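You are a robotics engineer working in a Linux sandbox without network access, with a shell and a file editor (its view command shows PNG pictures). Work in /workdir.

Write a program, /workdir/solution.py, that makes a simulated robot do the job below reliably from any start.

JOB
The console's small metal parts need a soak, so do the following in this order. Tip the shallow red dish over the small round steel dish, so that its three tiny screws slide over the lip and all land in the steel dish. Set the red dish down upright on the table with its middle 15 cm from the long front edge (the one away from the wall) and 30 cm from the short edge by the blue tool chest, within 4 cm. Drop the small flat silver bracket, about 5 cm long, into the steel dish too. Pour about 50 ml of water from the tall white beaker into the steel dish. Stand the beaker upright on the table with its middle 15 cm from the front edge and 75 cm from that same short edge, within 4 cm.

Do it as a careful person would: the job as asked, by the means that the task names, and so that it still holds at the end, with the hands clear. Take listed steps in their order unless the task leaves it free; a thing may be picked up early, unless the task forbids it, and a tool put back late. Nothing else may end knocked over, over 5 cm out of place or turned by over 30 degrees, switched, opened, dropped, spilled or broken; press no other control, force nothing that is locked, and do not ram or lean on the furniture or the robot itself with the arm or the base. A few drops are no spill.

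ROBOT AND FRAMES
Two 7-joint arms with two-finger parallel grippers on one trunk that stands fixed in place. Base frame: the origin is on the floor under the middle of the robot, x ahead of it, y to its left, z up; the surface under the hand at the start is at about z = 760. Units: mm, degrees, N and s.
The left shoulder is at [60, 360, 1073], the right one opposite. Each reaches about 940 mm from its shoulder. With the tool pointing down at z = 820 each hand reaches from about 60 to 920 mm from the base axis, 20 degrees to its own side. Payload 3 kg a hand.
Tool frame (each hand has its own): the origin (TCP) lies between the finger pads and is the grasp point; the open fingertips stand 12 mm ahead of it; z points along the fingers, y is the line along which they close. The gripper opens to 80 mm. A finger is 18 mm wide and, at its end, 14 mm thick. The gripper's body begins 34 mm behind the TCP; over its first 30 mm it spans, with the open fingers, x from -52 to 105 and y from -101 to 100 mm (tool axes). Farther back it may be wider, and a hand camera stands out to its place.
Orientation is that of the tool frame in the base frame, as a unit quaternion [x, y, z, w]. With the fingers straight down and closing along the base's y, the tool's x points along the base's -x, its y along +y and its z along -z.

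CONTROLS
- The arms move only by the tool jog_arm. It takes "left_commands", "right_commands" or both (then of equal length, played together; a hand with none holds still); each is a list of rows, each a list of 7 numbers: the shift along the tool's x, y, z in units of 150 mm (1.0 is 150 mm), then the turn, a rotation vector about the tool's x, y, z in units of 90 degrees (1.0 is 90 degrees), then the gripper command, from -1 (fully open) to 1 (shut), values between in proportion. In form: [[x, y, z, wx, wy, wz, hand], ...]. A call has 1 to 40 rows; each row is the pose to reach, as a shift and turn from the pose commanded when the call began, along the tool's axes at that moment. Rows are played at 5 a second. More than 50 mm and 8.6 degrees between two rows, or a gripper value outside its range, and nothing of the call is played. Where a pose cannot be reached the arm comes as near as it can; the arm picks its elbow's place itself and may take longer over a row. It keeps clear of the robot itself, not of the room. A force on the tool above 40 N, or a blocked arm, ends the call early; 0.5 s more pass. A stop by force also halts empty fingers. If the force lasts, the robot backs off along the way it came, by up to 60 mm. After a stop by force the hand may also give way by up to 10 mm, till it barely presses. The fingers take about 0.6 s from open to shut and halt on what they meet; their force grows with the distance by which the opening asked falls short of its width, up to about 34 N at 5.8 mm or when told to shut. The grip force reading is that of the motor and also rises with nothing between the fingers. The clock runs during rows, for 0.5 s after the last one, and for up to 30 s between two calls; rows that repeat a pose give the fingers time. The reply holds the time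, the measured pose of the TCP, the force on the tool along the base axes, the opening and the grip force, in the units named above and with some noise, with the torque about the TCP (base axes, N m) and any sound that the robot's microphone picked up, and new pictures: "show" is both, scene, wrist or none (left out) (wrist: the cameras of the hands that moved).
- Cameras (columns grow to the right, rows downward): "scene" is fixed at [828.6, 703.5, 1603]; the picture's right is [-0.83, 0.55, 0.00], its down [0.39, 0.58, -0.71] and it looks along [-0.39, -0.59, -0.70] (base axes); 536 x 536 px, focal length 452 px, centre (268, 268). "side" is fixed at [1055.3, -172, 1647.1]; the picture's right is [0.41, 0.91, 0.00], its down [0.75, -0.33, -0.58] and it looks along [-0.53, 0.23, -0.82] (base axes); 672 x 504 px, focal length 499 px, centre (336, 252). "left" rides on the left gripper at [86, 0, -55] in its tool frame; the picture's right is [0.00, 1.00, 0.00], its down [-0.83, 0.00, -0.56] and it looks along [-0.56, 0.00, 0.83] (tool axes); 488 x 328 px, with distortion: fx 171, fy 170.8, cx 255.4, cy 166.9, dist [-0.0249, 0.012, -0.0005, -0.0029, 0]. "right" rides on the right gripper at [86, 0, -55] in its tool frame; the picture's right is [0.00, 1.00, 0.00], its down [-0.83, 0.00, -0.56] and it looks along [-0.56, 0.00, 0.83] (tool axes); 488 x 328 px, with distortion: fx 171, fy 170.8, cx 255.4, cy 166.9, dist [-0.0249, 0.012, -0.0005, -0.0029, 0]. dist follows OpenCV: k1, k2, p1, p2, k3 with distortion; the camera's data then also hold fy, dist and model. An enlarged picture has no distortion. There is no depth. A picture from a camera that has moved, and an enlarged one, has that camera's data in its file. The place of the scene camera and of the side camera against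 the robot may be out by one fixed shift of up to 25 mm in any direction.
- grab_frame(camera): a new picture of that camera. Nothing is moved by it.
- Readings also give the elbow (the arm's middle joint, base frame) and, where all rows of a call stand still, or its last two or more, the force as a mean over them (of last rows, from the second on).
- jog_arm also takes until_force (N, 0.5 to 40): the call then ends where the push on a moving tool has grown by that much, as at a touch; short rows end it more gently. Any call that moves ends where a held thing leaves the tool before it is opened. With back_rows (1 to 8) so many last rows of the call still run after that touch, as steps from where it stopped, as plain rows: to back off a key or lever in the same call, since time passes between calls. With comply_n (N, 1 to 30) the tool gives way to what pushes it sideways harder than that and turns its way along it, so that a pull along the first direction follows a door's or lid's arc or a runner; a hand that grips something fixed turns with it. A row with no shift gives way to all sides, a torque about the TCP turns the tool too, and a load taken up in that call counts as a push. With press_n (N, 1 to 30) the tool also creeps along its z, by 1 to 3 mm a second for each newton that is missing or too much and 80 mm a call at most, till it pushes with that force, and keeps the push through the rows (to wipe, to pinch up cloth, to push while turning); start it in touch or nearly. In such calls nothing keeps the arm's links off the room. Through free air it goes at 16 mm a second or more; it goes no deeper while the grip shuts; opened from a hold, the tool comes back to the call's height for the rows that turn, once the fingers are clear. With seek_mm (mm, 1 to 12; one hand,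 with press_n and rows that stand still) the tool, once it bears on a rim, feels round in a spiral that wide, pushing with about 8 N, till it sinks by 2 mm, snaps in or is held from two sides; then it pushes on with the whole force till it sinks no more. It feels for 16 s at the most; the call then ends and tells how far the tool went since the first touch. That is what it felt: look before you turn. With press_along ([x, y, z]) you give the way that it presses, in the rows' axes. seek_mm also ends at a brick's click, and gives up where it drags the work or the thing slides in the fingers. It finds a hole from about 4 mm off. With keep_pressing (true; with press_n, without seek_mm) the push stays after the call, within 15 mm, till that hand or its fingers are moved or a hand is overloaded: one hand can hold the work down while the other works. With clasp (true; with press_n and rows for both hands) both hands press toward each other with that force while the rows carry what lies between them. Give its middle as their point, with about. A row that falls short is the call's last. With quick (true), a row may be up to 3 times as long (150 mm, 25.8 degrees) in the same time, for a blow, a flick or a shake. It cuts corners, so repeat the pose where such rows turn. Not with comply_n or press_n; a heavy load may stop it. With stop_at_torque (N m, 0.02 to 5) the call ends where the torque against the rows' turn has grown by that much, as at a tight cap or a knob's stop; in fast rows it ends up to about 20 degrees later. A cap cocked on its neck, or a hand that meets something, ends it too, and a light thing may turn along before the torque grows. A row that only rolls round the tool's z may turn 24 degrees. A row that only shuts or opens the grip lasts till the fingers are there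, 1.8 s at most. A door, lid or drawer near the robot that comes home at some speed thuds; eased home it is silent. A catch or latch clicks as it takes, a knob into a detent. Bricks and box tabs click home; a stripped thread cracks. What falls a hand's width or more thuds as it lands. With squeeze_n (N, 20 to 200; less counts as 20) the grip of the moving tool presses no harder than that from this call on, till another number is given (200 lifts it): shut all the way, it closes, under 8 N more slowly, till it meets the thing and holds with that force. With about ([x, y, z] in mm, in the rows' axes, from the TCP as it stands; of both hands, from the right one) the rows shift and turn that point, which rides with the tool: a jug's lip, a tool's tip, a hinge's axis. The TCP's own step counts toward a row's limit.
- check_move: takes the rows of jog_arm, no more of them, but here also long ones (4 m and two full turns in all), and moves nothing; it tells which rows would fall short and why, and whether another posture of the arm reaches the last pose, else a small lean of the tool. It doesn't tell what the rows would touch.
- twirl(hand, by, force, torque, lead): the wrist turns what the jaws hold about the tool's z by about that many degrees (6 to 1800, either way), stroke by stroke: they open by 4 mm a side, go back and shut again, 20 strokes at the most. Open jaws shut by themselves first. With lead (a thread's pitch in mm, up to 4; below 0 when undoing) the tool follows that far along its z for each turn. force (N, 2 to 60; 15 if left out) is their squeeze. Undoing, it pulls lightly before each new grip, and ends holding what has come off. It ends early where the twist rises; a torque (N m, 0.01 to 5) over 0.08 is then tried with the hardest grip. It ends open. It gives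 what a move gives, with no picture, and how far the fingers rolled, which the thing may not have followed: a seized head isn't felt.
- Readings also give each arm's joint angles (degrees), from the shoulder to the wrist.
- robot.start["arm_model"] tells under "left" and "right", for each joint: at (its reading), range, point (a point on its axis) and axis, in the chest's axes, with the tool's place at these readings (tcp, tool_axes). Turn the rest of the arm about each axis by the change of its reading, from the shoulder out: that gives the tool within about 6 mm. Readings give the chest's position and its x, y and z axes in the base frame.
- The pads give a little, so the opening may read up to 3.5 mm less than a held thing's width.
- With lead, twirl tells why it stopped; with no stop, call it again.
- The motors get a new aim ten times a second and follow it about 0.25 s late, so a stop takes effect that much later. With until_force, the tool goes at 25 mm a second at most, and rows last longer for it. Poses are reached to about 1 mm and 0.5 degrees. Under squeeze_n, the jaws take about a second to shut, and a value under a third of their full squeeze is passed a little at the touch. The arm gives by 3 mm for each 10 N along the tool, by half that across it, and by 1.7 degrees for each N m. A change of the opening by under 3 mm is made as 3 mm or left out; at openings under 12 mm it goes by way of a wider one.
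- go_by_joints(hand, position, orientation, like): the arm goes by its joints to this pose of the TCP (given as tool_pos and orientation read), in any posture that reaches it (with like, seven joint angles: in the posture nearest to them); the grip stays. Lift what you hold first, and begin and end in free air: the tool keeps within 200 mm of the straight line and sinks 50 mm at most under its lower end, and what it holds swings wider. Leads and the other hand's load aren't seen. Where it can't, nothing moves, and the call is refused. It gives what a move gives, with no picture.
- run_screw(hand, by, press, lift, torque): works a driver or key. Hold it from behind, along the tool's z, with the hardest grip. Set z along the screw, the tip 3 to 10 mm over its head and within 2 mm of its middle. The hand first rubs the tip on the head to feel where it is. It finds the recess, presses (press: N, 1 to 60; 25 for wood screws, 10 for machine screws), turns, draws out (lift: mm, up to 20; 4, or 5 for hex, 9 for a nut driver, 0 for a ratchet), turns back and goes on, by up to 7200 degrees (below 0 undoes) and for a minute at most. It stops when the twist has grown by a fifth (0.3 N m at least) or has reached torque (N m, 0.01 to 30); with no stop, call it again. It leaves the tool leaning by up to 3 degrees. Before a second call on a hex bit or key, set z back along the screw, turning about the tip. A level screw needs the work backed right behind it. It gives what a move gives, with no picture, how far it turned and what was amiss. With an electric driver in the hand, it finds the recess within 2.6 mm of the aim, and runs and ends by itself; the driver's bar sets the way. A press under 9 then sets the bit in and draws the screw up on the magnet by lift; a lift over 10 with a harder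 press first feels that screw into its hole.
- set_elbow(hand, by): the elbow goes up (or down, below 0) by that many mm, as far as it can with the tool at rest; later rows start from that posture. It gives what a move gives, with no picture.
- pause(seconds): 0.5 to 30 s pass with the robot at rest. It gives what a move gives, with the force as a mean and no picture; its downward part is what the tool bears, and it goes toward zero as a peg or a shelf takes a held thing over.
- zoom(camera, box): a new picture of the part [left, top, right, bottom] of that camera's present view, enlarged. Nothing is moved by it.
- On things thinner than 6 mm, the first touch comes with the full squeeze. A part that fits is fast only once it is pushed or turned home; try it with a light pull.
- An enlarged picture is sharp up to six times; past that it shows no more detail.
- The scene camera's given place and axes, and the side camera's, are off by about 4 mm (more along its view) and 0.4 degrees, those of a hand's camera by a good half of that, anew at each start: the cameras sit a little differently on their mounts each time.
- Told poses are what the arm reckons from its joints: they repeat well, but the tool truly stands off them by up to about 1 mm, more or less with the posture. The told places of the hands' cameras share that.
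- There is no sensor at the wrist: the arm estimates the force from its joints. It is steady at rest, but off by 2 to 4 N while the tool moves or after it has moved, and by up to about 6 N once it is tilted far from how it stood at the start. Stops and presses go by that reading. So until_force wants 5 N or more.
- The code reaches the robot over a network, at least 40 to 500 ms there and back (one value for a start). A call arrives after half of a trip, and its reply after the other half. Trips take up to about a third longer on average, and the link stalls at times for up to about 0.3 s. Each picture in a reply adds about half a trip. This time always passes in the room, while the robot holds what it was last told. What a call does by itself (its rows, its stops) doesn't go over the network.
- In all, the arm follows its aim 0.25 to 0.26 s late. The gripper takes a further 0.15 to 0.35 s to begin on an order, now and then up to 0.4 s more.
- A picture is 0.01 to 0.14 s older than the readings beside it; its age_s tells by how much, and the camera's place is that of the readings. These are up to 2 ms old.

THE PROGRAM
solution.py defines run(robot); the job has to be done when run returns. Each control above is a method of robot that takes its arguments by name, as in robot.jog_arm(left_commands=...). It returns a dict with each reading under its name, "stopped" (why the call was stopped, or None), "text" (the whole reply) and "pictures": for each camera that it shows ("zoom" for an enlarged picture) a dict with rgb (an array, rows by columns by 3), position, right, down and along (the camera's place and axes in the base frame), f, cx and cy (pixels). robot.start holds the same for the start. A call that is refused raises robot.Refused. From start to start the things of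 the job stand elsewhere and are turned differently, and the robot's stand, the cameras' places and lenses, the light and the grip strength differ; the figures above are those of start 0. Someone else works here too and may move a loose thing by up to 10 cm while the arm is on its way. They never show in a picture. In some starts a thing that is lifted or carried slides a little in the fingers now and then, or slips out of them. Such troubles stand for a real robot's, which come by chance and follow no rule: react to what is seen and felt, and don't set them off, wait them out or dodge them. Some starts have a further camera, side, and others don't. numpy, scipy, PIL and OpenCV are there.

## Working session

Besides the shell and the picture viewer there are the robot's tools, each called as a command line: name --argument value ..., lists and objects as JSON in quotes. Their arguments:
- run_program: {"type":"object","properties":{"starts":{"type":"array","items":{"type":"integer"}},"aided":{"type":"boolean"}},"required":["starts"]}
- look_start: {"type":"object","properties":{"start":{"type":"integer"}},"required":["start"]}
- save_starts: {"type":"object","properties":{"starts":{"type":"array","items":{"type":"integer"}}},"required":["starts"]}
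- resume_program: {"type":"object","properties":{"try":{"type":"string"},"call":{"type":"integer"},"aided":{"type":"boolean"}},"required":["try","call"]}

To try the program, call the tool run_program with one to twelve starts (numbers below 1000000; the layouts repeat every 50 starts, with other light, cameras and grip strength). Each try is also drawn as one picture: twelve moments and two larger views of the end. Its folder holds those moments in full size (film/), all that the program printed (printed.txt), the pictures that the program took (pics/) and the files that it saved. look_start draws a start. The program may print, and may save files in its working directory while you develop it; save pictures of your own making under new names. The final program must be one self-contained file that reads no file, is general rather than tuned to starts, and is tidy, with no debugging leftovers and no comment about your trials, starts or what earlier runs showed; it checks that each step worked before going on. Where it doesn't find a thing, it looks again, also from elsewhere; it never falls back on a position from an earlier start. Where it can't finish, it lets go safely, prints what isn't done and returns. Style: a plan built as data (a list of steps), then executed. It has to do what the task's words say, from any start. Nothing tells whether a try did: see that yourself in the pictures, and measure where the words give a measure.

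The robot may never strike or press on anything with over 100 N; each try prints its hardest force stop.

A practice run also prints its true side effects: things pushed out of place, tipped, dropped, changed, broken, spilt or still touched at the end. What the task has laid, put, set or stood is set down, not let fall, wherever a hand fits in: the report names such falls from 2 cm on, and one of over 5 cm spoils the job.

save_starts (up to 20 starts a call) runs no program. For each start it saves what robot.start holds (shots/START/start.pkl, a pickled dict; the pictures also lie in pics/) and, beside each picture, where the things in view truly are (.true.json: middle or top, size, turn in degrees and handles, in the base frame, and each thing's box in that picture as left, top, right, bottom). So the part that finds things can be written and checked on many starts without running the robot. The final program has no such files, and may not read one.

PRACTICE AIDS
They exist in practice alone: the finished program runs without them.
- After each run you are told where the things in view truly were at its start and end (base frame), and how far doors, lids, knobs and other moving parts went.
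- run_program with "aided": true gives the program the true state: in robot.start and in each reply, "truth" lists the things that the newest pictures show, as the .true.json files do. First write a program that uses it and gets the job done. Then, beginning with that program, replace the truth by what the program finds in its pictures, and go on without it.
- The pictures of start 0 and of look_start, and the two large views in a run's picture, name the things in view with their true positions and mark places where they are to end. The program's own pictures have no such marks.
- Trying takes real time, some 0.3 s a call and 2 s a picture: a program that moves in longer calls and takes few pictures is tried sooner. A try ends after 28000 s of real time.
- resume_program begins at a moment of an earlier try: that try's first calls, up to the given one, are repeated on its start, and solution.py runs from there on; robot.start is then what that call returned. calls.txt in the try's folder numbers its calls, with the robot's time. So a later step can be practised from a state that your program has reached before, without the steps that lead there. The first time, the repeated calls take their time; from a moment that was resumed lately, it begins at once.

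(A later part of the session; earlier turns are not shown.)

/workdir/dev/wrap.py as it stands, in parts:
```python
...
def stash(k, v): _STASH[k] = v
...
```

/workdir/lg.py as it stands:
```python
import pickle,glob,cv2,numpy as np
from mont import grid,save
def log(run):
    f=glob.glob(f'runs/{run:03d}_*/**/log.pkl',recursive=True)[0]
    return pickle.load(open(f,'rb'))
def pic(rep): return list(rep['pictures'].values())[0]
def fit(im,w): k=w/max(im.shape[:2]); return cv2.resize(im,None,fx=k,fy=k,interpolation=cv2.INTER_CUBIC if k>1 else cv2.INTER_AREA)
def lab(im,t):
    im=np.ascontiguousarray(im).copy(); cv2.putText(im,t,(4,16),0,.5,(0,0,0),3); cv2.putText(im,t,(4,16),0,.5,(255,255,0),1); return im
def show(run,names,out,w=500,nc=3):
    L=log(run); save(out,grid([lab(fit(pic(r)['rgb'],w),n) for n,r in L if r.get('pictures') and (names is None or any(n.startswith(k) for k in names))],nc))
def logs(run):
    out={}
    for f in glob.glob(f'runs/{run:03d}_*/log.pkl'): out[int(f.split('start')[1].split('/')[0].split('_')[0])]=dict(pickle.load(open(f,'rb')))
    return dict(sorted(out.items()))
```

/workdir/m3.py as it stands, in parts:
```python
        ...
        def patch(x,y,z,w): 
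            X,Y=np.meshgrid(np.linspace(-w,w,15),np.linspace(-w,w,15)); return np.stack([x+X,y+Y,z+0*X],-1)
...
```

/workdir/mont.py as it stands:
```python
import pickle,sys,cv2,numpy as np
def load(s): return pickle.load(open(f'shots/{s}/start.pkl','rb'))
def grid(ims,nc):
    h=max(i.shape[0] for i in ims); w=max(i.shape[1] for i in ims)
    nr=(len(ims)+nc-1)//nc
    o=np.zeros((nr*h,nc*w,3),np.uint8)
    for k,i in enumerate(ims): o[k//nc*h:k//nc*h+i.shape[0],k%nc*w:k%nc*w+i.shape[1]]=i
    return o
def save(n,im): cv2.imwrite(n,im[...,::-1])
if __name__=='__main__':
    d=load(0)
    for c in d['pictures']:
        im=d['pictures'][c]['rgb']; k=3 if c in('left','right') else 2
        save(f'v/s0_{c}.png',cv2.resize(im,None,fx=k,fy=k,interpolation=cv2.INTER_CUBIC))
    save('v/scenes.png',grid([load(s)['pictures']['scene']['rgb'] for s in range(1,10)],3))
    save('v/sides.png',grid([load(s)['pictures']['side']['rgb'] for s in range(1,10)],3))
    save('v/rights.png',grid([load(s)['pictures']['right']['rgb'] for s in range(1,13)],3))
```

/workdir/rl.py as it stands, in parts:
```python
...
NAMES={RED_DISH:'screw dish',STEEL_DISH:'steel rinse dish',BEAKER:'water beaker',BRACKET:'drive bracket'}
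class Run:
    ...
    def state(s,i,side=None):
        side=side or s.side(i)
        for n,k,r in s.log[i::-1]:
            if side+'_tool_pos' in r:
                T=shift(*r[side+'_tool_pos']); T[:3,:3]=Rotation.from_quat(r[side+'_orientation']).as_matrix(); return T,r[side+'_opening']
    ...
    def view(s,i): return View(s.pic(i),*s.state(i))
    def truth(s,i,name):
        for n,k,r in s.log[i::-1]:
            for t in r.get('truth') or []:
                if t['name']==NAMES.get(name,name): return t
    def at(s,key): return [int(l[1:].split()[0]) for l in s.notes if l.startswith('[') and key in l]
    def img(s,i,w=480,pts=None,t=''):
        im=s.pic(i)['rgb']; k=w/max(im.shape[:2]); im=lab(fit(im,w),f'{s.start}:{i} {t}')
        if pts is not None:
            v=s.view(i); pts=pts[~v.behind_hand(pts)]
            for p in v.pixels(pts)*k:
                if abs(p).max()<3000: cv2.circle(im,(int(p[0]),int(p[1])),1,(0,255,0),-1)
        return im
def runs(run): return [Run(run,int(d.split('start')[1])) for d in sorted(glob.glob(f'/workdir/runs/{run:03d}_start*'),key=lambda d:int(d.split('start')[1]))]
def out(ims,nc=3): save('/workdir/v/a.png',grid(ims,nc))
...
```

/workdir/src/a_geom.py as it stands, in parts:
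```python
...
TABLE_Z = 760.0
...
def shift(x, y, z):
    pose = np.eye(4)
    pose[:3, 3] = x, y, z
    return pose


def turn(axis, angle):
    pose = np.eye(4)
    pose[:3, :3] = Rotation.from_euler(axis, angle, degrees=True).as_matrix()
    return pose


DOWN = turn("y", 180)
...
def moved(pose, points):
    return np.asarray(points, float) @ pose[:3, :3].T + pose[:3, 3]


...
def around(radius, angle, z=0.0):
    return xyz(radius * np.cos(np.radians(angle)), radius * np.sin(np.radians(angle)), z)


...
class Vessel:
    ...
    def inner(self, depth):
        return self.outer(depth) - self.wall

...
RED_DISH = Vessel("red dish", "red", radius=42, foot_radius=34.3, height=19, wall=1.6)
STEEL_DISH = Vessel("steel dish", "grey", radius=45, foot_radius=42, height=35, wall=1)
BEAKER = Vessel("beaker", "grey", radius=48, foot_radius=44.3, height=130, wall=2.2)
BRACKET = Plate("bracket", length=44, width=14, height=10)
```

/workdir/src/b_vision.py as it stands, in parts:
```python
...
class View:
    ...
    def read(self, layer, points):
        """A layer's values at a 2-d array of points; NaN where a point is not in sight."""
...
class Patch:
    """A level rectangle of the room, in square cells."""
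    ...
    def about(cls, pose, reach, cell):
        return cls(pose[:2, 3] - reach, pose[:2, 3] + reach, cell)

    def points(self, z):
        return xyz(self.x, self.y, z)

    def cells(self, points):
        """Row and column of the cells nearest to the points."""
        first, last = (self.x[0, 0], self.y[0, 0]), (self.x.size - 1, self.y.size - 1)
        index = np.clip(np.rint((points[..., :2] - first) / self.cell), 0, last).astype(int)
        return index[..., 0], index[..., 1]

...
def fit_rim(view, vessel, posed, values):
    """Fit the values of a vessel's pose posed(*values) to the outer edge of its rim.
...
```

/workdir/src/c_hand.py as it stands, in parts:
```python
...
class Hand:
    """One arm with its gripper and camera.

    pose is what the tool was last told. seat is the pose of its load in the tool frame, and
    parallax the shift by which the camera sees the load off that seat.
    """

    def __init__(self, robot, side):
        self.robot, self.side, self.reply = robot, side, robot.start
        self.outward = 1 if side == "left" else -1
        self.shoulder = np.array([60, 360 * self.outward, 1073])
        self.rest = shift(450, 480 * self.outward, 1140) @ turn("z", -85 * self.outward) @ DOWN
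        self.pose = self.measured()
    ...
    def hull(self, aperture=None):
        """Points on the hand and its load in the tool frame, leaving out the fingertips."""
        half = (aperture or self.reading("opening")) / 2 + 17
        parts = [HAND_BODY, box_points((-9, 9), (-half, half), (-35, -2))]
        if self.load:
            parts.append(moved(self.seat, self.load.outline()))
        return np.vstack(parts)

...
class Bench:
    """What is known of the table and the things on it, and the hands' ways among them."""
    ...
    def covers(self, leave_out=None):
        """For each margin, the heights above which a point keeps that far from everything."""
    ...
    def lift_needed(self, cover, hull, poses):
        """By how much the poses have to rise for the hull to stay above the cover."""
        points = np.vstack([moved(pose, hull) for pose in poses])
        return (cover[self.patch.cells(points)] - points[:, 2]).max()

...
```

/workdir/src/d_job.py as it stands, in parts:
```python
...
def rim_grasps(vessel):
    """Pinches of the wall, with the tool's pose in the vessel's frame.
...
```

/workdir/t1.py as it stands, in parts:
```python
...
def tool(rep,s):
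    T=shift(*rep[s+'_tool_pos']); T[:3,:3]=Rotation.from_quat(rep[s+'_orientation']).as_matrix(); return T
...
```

View /workdir/v/a.png

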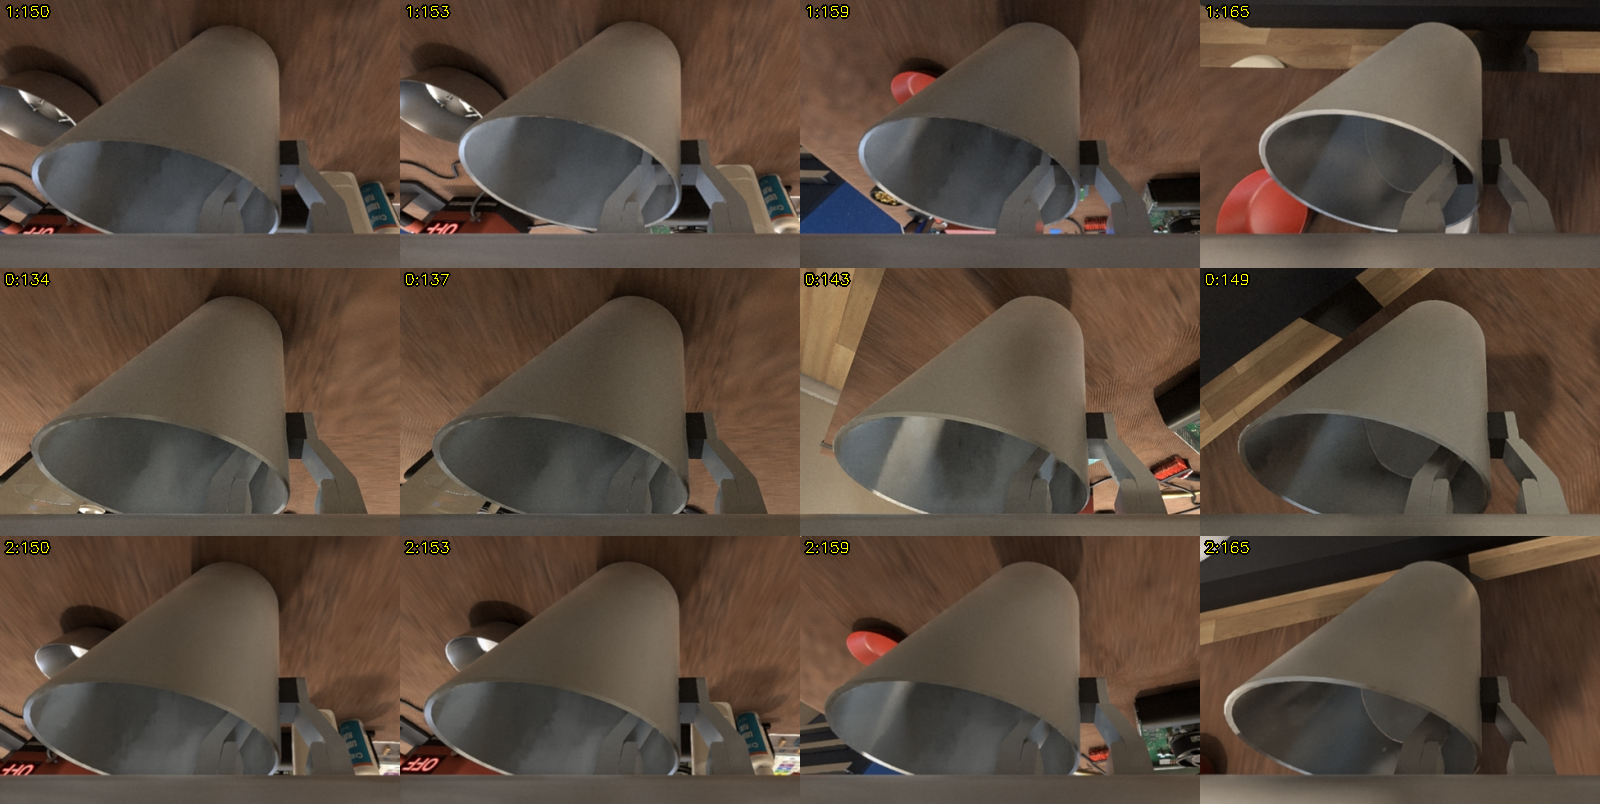

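```bash
cd /workdir && sed -n 7,24p runs/013_start29/notes.txt | cut -c1-160; grep -h "grasp right\|rank" runs/013_start*/notes.txt | cut -c1-100; cat > t4.py <<'E'
from rl import *
class Rob:
    def __init__(s,r): s.start=r.log[0][2]
def bench_of(r):
    b=Bench(Rob(r)); b.relief=r.stash['relief']
    for th in NAMES:
        t=r.truth(50,th); b.places[th]=shift(*t['centre'][:2],760+th.height)@turn('z',t['yaw'] if th is BRACKET else 0)
    t=r.truth(50,'work table'); b.table=shift(t['centre'][0]-520,t['centre'][1]-870,760)
    return b
if __name__=='__main__':
  for s in (29,13):
    r=Run(13,s); b=bench_of(r); cov=b.covers(RED_DISH)
    for side in ('right','left'):
        h=b.hands[side]; L=[]
        for g in rim_grasps(RED_DISH):
            pose=b.places[RED_DISH]@g.tool; near=pose@shift(0,0,-30)
            need=[b.lift_needed(c,h.hull(g.aperture),[near,pose]) for c in cov.values()]
            w=norm(moved(pose,(0,0,-210))-h.shoulder)
            L.append((w,np.array(need),Rotation.from_matrix((pose@DOWN)[:3,:3]).as_euler('ZXY',degrees=True)))
        print(s,side)
        for l in sorted([l for l in L if l[1][0]<3],key=lambda l:l[0])[:7]: print('%.0f'%l[0],l[1],l[2])
E
python t4.py
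```

```text
[48 44s] == tip the screws into the steel dish
[53 82s] SOUND heard: click
[53 82s] grasp right 10.22 18 [-30.   18.1  -0. ]
[56 84s] sight right red dish 0.76 0.91 1.01 [ 840.3 -139.7] err [ 0.3  0.3 -0.5] tilt 0/0
[57 86s] STOP stopped in row 3 (right hand): the force on the tool passed its limit at 57 N (the readings are from after the
[57 86s] SETBACK stopped in row 3 (right hand): the force on the tool passed its limit at 57 N (the readings are from after the stop); the commanded pose is now
[61 92s] grasp right 10.22 18 [-30.   18.1  -0. ]
[64 93s] sight right red dish 0.77 0.91 1.01 [ 840.3 -139.7] err [ 0.3  0.3 -0.5] tilt 0/0
[65 95s] STOP stopped in row 3 (right hand): the force on the tool passed its limit at 56 N (the readings are from after the
[65 95s] SETBACK stopped in row 3 (right hand): the force on the tool passed its limit at 56 N (the readings are from after the stop); the commanded pose is now
[69 101s] grasp right 10.22 18 [-30.   18.1  -0. ]
[72 102s] sight right red dish 0.71 0.89 1.01 [ 840.4 -139.9] err [ 0.4  0.1 -0.5] tilt 0/0
[73 104s] STOP stopped in row 4 (right hand): the force on the tool passed its limit at 58 N (the readings are from after the
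[73 104s] SETBACK stopped in row 4 (right hand): the force on the tool passed its limit at 58 N (the readings are from after the stop); the commanded pose is no
[77 109s] grasp right 10.22 18 [-30.   18.1  -0. ]
[80 111s] sight right red dish 0.75 0.93 1.01 [ 840.7 -139.7] err [ 0.7  0.3 -0.5] tilt 0/0
[81 113s] STOP stopped in row 3 (right hand): the force on the tool passed its limit at 64 N (the readings are from after the
[81 113s] SETBACK stopped in row 3 (right hand): the force on the tool passed its limit at 64 N (the readings are from after the stop); the commanded pose is no
[53 80s] grasp right 4.22 18 [ 30.  -18.1  -0. ]
[88 130s] grasp right 1.70 32 [90.  0. -0.]
[53 86s] grasp right 4.18 18 [ 30.  -18.1  12. ]
[88 138s] grasp right 3.05 32 [45.  6. -0.]
[104 161s] grasp right 2.91 32 [50.  0. -0.]
[53 84s] grasp right 5.69 18 [ 30.  -18.1  -0. ]
[88 137s] grasp right 2.89 32 [-90.   0.  20.]
[102 156s] grasp right 2.75 62 [ 18.  -0. -20.]
[53 79s] grasp right 5.33 18 [ 30.  -18.1  12. ]
[88 125s] grasp right 4.61 32 [-30.   6.  -0.]
[104 144s] grasp right 4.29 32 [-36.   6.  -0.]
[53 82s] grasp right 10.22 18 [-30.   18.1  -0. ]
[61 92s] grasp right 10.22 18 [-30.   18.1  -0. ]
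[69 101s] grasp right 10.22 18 [-30.   18.1  -0. ]
[77 109s] grasp right 10.22 18 [-30.   18.1  -0. ]
[53 83s] grasp right 7.64 18 [-15.  -18.1 -20. ]
[88 133s] grasp right 4.38 62 [-75.   0.  -0.]
[61 80s]   rank 3 10.04 9.05
[62 85s] grasp right 10.04 18 [  0.  -18.1  -0. ]
[77 101s] grasp right 9.18 18 [ 30.  -18.1  25. ]
[112 151s] grasp right 4.71 32 [-30.   6.  -0.]
[128 174s] grasp right 3.88 62 [70.  0. -0.]
[55 87s]   rank 1 7.98 7.60
[56 93s] grasp right 7.98 18 [ 30.  -18.1  -0. ]
[91 151s] grasp right 5.12 62 [-90.   0.  20.]
[105 171s] grasp right 6.87 62 [-82.   0.  20.]
[119 189s] grasp right 6.87 62 [-82.   0.  20.]
[133 208s] grasp right 6.87 62 [-82.   0.  20.]
29 right
817 [ 0.9 11.5 17.9 20.9 30.6] [-15.  -18.1 -20. ]
817 [ 0.3 10.2 13.2 19.9 29.6] [ -0.  -18.1 -10. ]
822 [-12.1   9.9  21.5  28.8  39.1] [150.   12.1  25. ]
833 [ 0.3  6.5 14.2 17.2 24.7] [-150.    18.1  -10. ]
838 [-1.3  5.9 13.1 21.1 29.5] [150.   18.1  25. ]
840 [-2.2  6.  14.  17.  24.8] [ 30.  -18.1  12. ]
845 [-1.4  5.1 13.2 16.2 25.9] [-15.  -18.1 -10. ]
29 left
837 [ 0.9 11.5 17.9 20.9 30.6] [-15.  -18.1 -20. ]
844 [-12.1   9.9  21.5  28.8  39.1] [150.   12.1  25. ]
846 [-1.3  5.9 13.1 21.1 29.5] [150.   18.1  25. ]
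847 [ 0.3 10.2 13.2 19.9 29.6] [ -0.  -18.1 -10. ]
859 [ 0.3  6.5 14.2 17.2 24.7] [-150.    18.1  -10. ]
862 [ 1.1  4.1 12.1 18.5 27.2] [-30.  -18.1 -20. ]
864 [-2.2  6.  14.  17.  24.8] [ 30.  -18.1  12. ]
13 right
728 [ 2.2 10.2 13.2 19.9 29.6] [ 30.  -18.1 -10. ]
731 [ 2.6  5.6 21.6 27.5 36.4] [-90.   12.1 -20. ]
738 [ 2.9  5.9 13.9 16.9 22.9] [ 90.  -12.1  25. ]
754 [ 2.2 10.2 13.2 18.6 28.3] [ 15.  -18.1 -10. ]
763 [-1.6  2.2 10.2 18.2 24.2] [ 30.  -18.1  -0. ]
763 [-1.6  2.2 10.2 18.2 24.2] [-150.    18.1   -0. ]
781 [-2.5 11.9 18.6 21.6 31. ] [-15.  -18.1 -20. ]
13 left
873 [ 2.9  5.9 13.9 16.9 22.9] [ 90.  -12.1  25. ]
879 [ 2.2 10.2 13.2 19.9 29.6] [ 30.  -18.1 -10. ]
881 [ 2.6  5.6 21.6 27.5 36.4] [-90.   12.1 -20. ]
885 [ 2.2 10.2 13.2 18.6 28.3] [ 15.  -18.1 -10. ]
887 [-2.5 11.9 18.6 21.6 31. ] [-15.  -18.1 -20. ]
892 [-1.6  2.2 10.2 18.2 24.2] [ 30.  -18.1  -0. ]
892 [-1.6  2.2 10.2 18.2 24.2] [-150.    18.1   -0. ]
```

```bash
cd /workdir && cat > t5.py <<'E'
from t4 import *
ims=[]
for s in (29,13):
    r=Run(13,s); b=bench_of(r); i,j=b.patch.cells(b.places[RED_DISH][:3,3]); H=b.relief[i-34:i+30,j-30:j+34]
    k=10; im=cv2.resize(cv2.applyColorMap(np.uint8(np.clip(H*2.5,0,255)),cv2.COLORMAP_TURBO)[...,::-1],None,fx=k,fy=k,interpolation=0).copy()
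    for a in range(1,H.shape[0],3):
        for c in range(1,H.shape[1],3):
            if H[a,c]>0: cv2.putText(im,str(int(H[a,c])),(c*k-4,a*k+9),0,.38,(255,255,255),1)
    cv2.circle(im,(305,345),84,(255,0,0),1); ims.append(im)
r=Run(13,29); i=r.at('sight right red')[0]; ims.append(r.img(i-1,640)); 
i=r.at('== tip')[0]; ims.append(r.img(i-6,640))
out(ims,2)
print(r.log[0][2]['arm_model']['right'])
E
python t5.py
```

```text
{'at': [9.25, -14.71, 7.93, 125.04, 2.12, 69.53, 16.19], 'range': [[-164.0, 164.0], [-99.0, 99.0], [-164.0, 164.0], [6.0, 174.0], [-164.0, 164.0], [-33.0, 179.0], [-209.0, 119.0]], 'point': [[60.0, -360.0, 0.0], [60.0, -360.0, 0.0], [-19.2, -372.9, 305.6], [57.0, -349.0, 326.4], [429.4, -237.8, 269.5], [429.4, -237.8, 269.5], [513.9, -213.3, 162.5]], 'axis': [[0.0, 0.0, 1.0], [-0.1607, 0.987, 0.0], [-0.2506, -0.0408, 0.9672], [-0.2909, 0.9561, -0.035], [0.8999, 0.261, -0.3494], [-0.2787, 0.9604, -0.0004], [0.0004, -0.0003, -1.0]], 'slides': [False, False, False, False, False, False, False], 'tcp': [514.0, -213.3, 62.5], 'tool_axes': [[-1.0, 0.0002, -0.0004], [0.0002, 1.0, -0.0003], [0.0004, -0.0003, -1.0]]}
```

View /workdir/v/a.png

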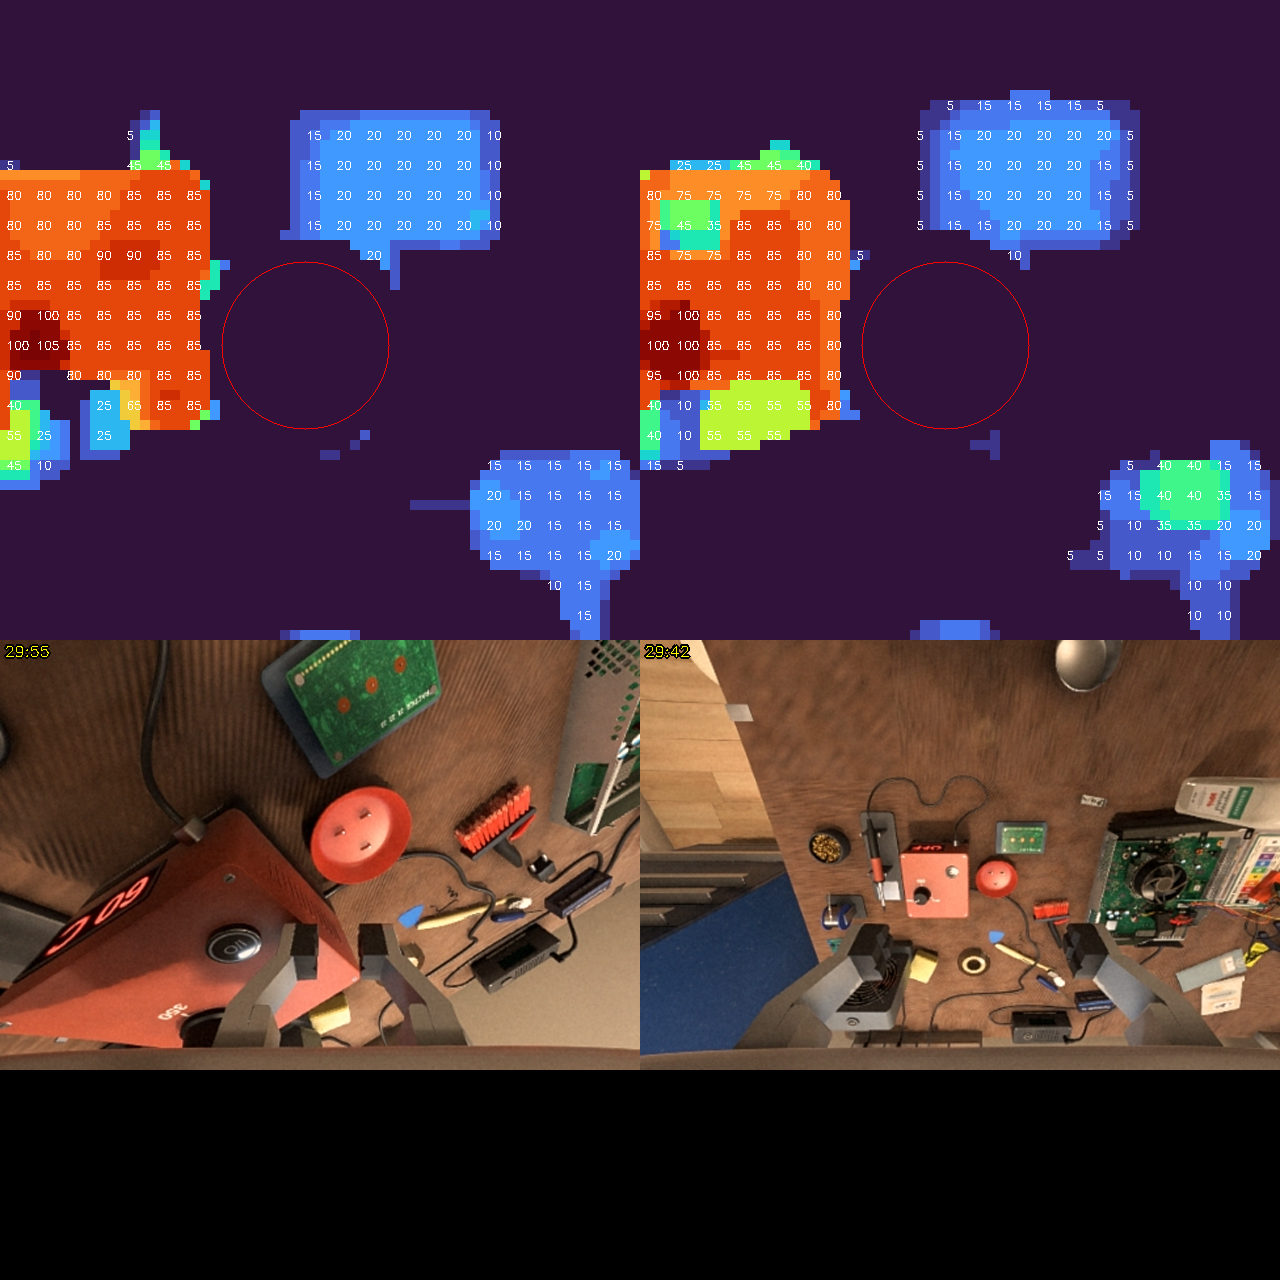

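```bash
cd /workdir && cat > t6.py <<'E'
from rl import *
ims=[]
for s in (2,36,13):
    r=Run(13,s)
    for k in ('emptied','== set the red','== pour'): ims.append(r.img(r.at(k)[0],380))
    ims.append(r.img(r.at('sight left steel')[-1],380))
out(ims,4)
E
python t6.py
```

```text
(no output)
```

View /workdir/v/a.png

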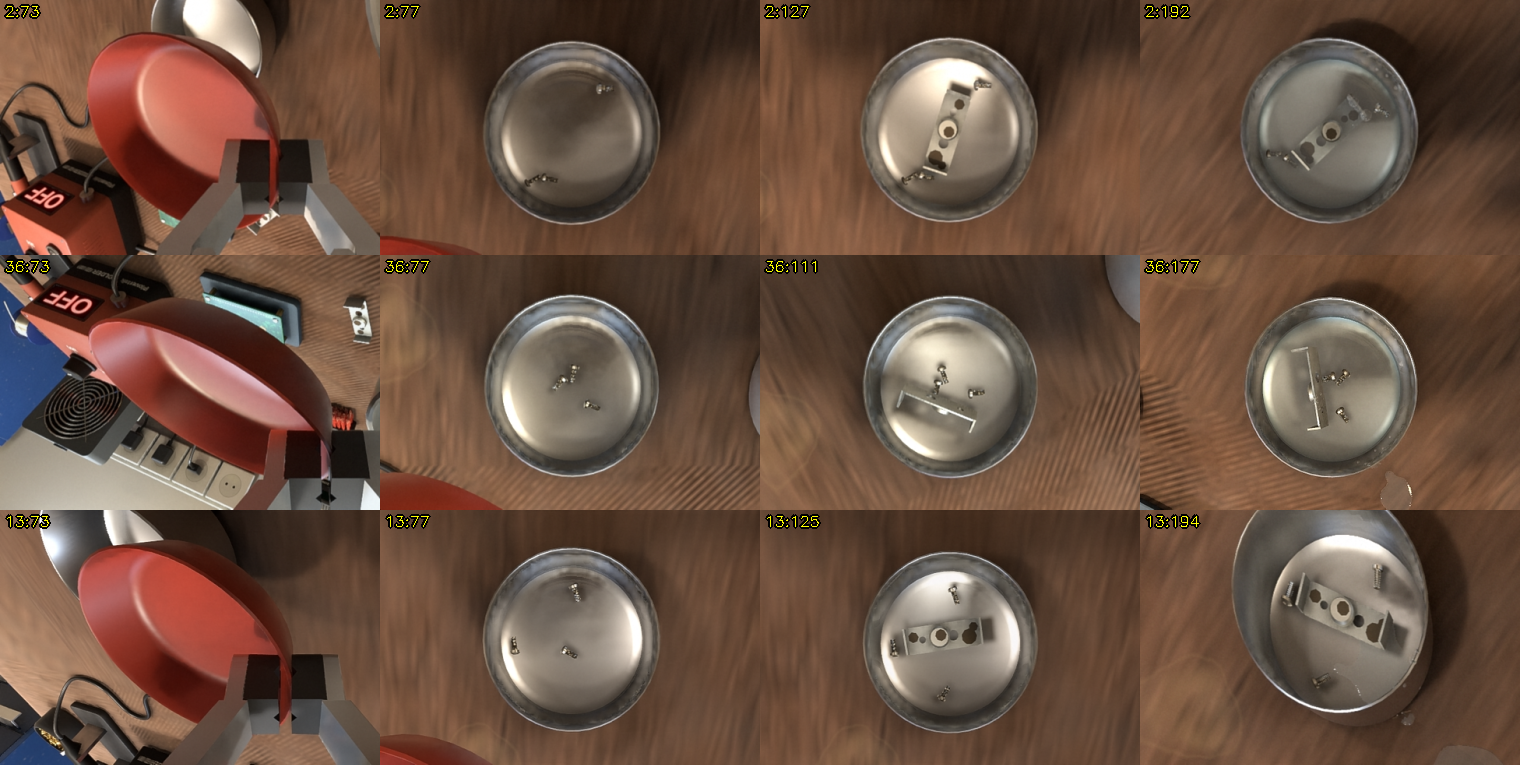

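```bash
cd /workdir && cat > t7.py <<'E'
from rl import *
def rim_drop(view, vessel, pose):
    eye = moved(inv(pose), view.eye)
    angles = np.degrees(np.arctan2(eye[1], eye[0])) + np.arange(-40, 41)
    drops, cell = np.linspace(-8, 28, 361, retstep=True)
    tone = view.read("tone", moved(pose, around(vessel.inner(0), angles, -drops[:, None])))
    step = ndimage.gaussian_filter1d(tone * [3, 3, 1], 0.3 / cell, axis=0, order=1) / cell
    edge = ndimage.maximum_filter1d(np.nan_to_num(norm(step, axis=-1)), int(1.5 / cell), axis=0)
    score = np.sqrt(edge).mean(axis=1)
    k=score.argmax()
    return drops[k], score[k], score[abs(drops-drops[k])>4].max()
def clutter_in(view, vessel, pose):
    radii = np.arange(0.25, vessel.inner(vessel.height), 0.5)[:, None]
    floor = around(radii, np.arange(0, 360, 0.5), vessel.wall - vessel.height)
    return 0
def parts_area(view, vessel, pose):
    patch = Patch.about(pose, vessel.radius, 0.4)
    floor = patch.points(TABLE_Z + 2)
    x, y, _ = np.moveaxis(floor - pose[:3, 3], -1, 0)
    light = np.nan_to_num(view.read("tone", floor)[..., 2])
    detail = ndimage.gaussian_filter(light, 1) - ndimage.gaussian_filter(light, 4)
    dx, dy = np.gradient(detail, patch.cell)
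    r = np.hypot(x, y) + 1e-9
    g = np.where(r > 0.68*vessel.foot_radius, abs(dx * y - dy * x) / r, np.hypot(dx, dy))
    m = ndimage.gaussian_filter(g * (r < vessel.inner(vessel.height)), 2.5) > 0.04
    return m.sum() * patch.cell ** 2, m, light
if __name__=='__main__':
    ims=[]
    for r in runs(13):
        L=r.at('parallax')+r.at('seat ')
        if L:
            T=r.state(L[0])[0]; t=r.truth(L[0],BEAKER); c=moved(inv(T),t['centre'])
            seat=[g.seat for g in rim_grasps(BEAKER) if g.cost==0 and g.seat[1,3]*c[1]>0][0]
            print(r.start,' | '.join('%.1f %.2f %.2f'%rim_drop(v,BEAKER,v.tool@seat) for v in map(r.view,L[:7])))
    for r in runs(13):
        o=[]
        for k,th in (('sight right red',RED_DISH),('== drop',RED_DISH),('== set the red',STEEL_DISH),('== pour',STEEL_DISH)):
            for i in r.at(k)[:1]:
                v=r.view(i); t=r.truth(i,th); p=np.r_[t['centre'][:2],760+th.height]
                m,_=fit_rim(v,th,shift,p); p=v.eye+(m-v.eye)*(p[2]-v.eye[2])/(m[2]-v.eye[2])
                a,m,l=parts_area(v,th,shift(*p)); im=np.uint8(np.clip(np.exp(l)*90,0,255))[...,None].repeat(3,2)
                im[m&~ndimage.binary_erosion(m)]=(255,0,0); ims.append(lab(im,'%d %.0f'%(r.start,a)))
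    out(ims,7)
E
python t7.py
```

```text
0 -0.4 0.59 0.37 | 0.0 0.61 0.39 | 0.1 0.63 0.37 | 1.9 0.73 0.44 | 7.8 0.84 0.43 | 6.4 0.69 0.39
1 2.0 0.72 0.35 | 12.4 0.73 0.50 | 10.6 0.68 0.44 | 12.5 1.02 0.49 | 12.7 1.01 0.48 | 11.9 0.80 0.44 | 12.8 0.81 0.43
2 -0.8 0.70 0.30 | -0.8 0.72 0.30 | 0.0 0.71 0.32 | -0.4 0.81 0.35 | -0.3 0.80 0.38 | -0.3 0.74 0.32
13 3.2 0.73 0.31 | 3.2 0.75 0.32 | 3.4 0.67 0.32 | 3.6 1.01 0.33 | 4.1 0.98 0.34 | 3.7 0.74 0.31
36 6.2 0.86 0.33 | 6.4 0.86 0.33 | 7.1 0.98 0.32 | 8.7 1.11 0.42 | 9.4 1.11 0.41 | 8.0 0.89 0.34
```

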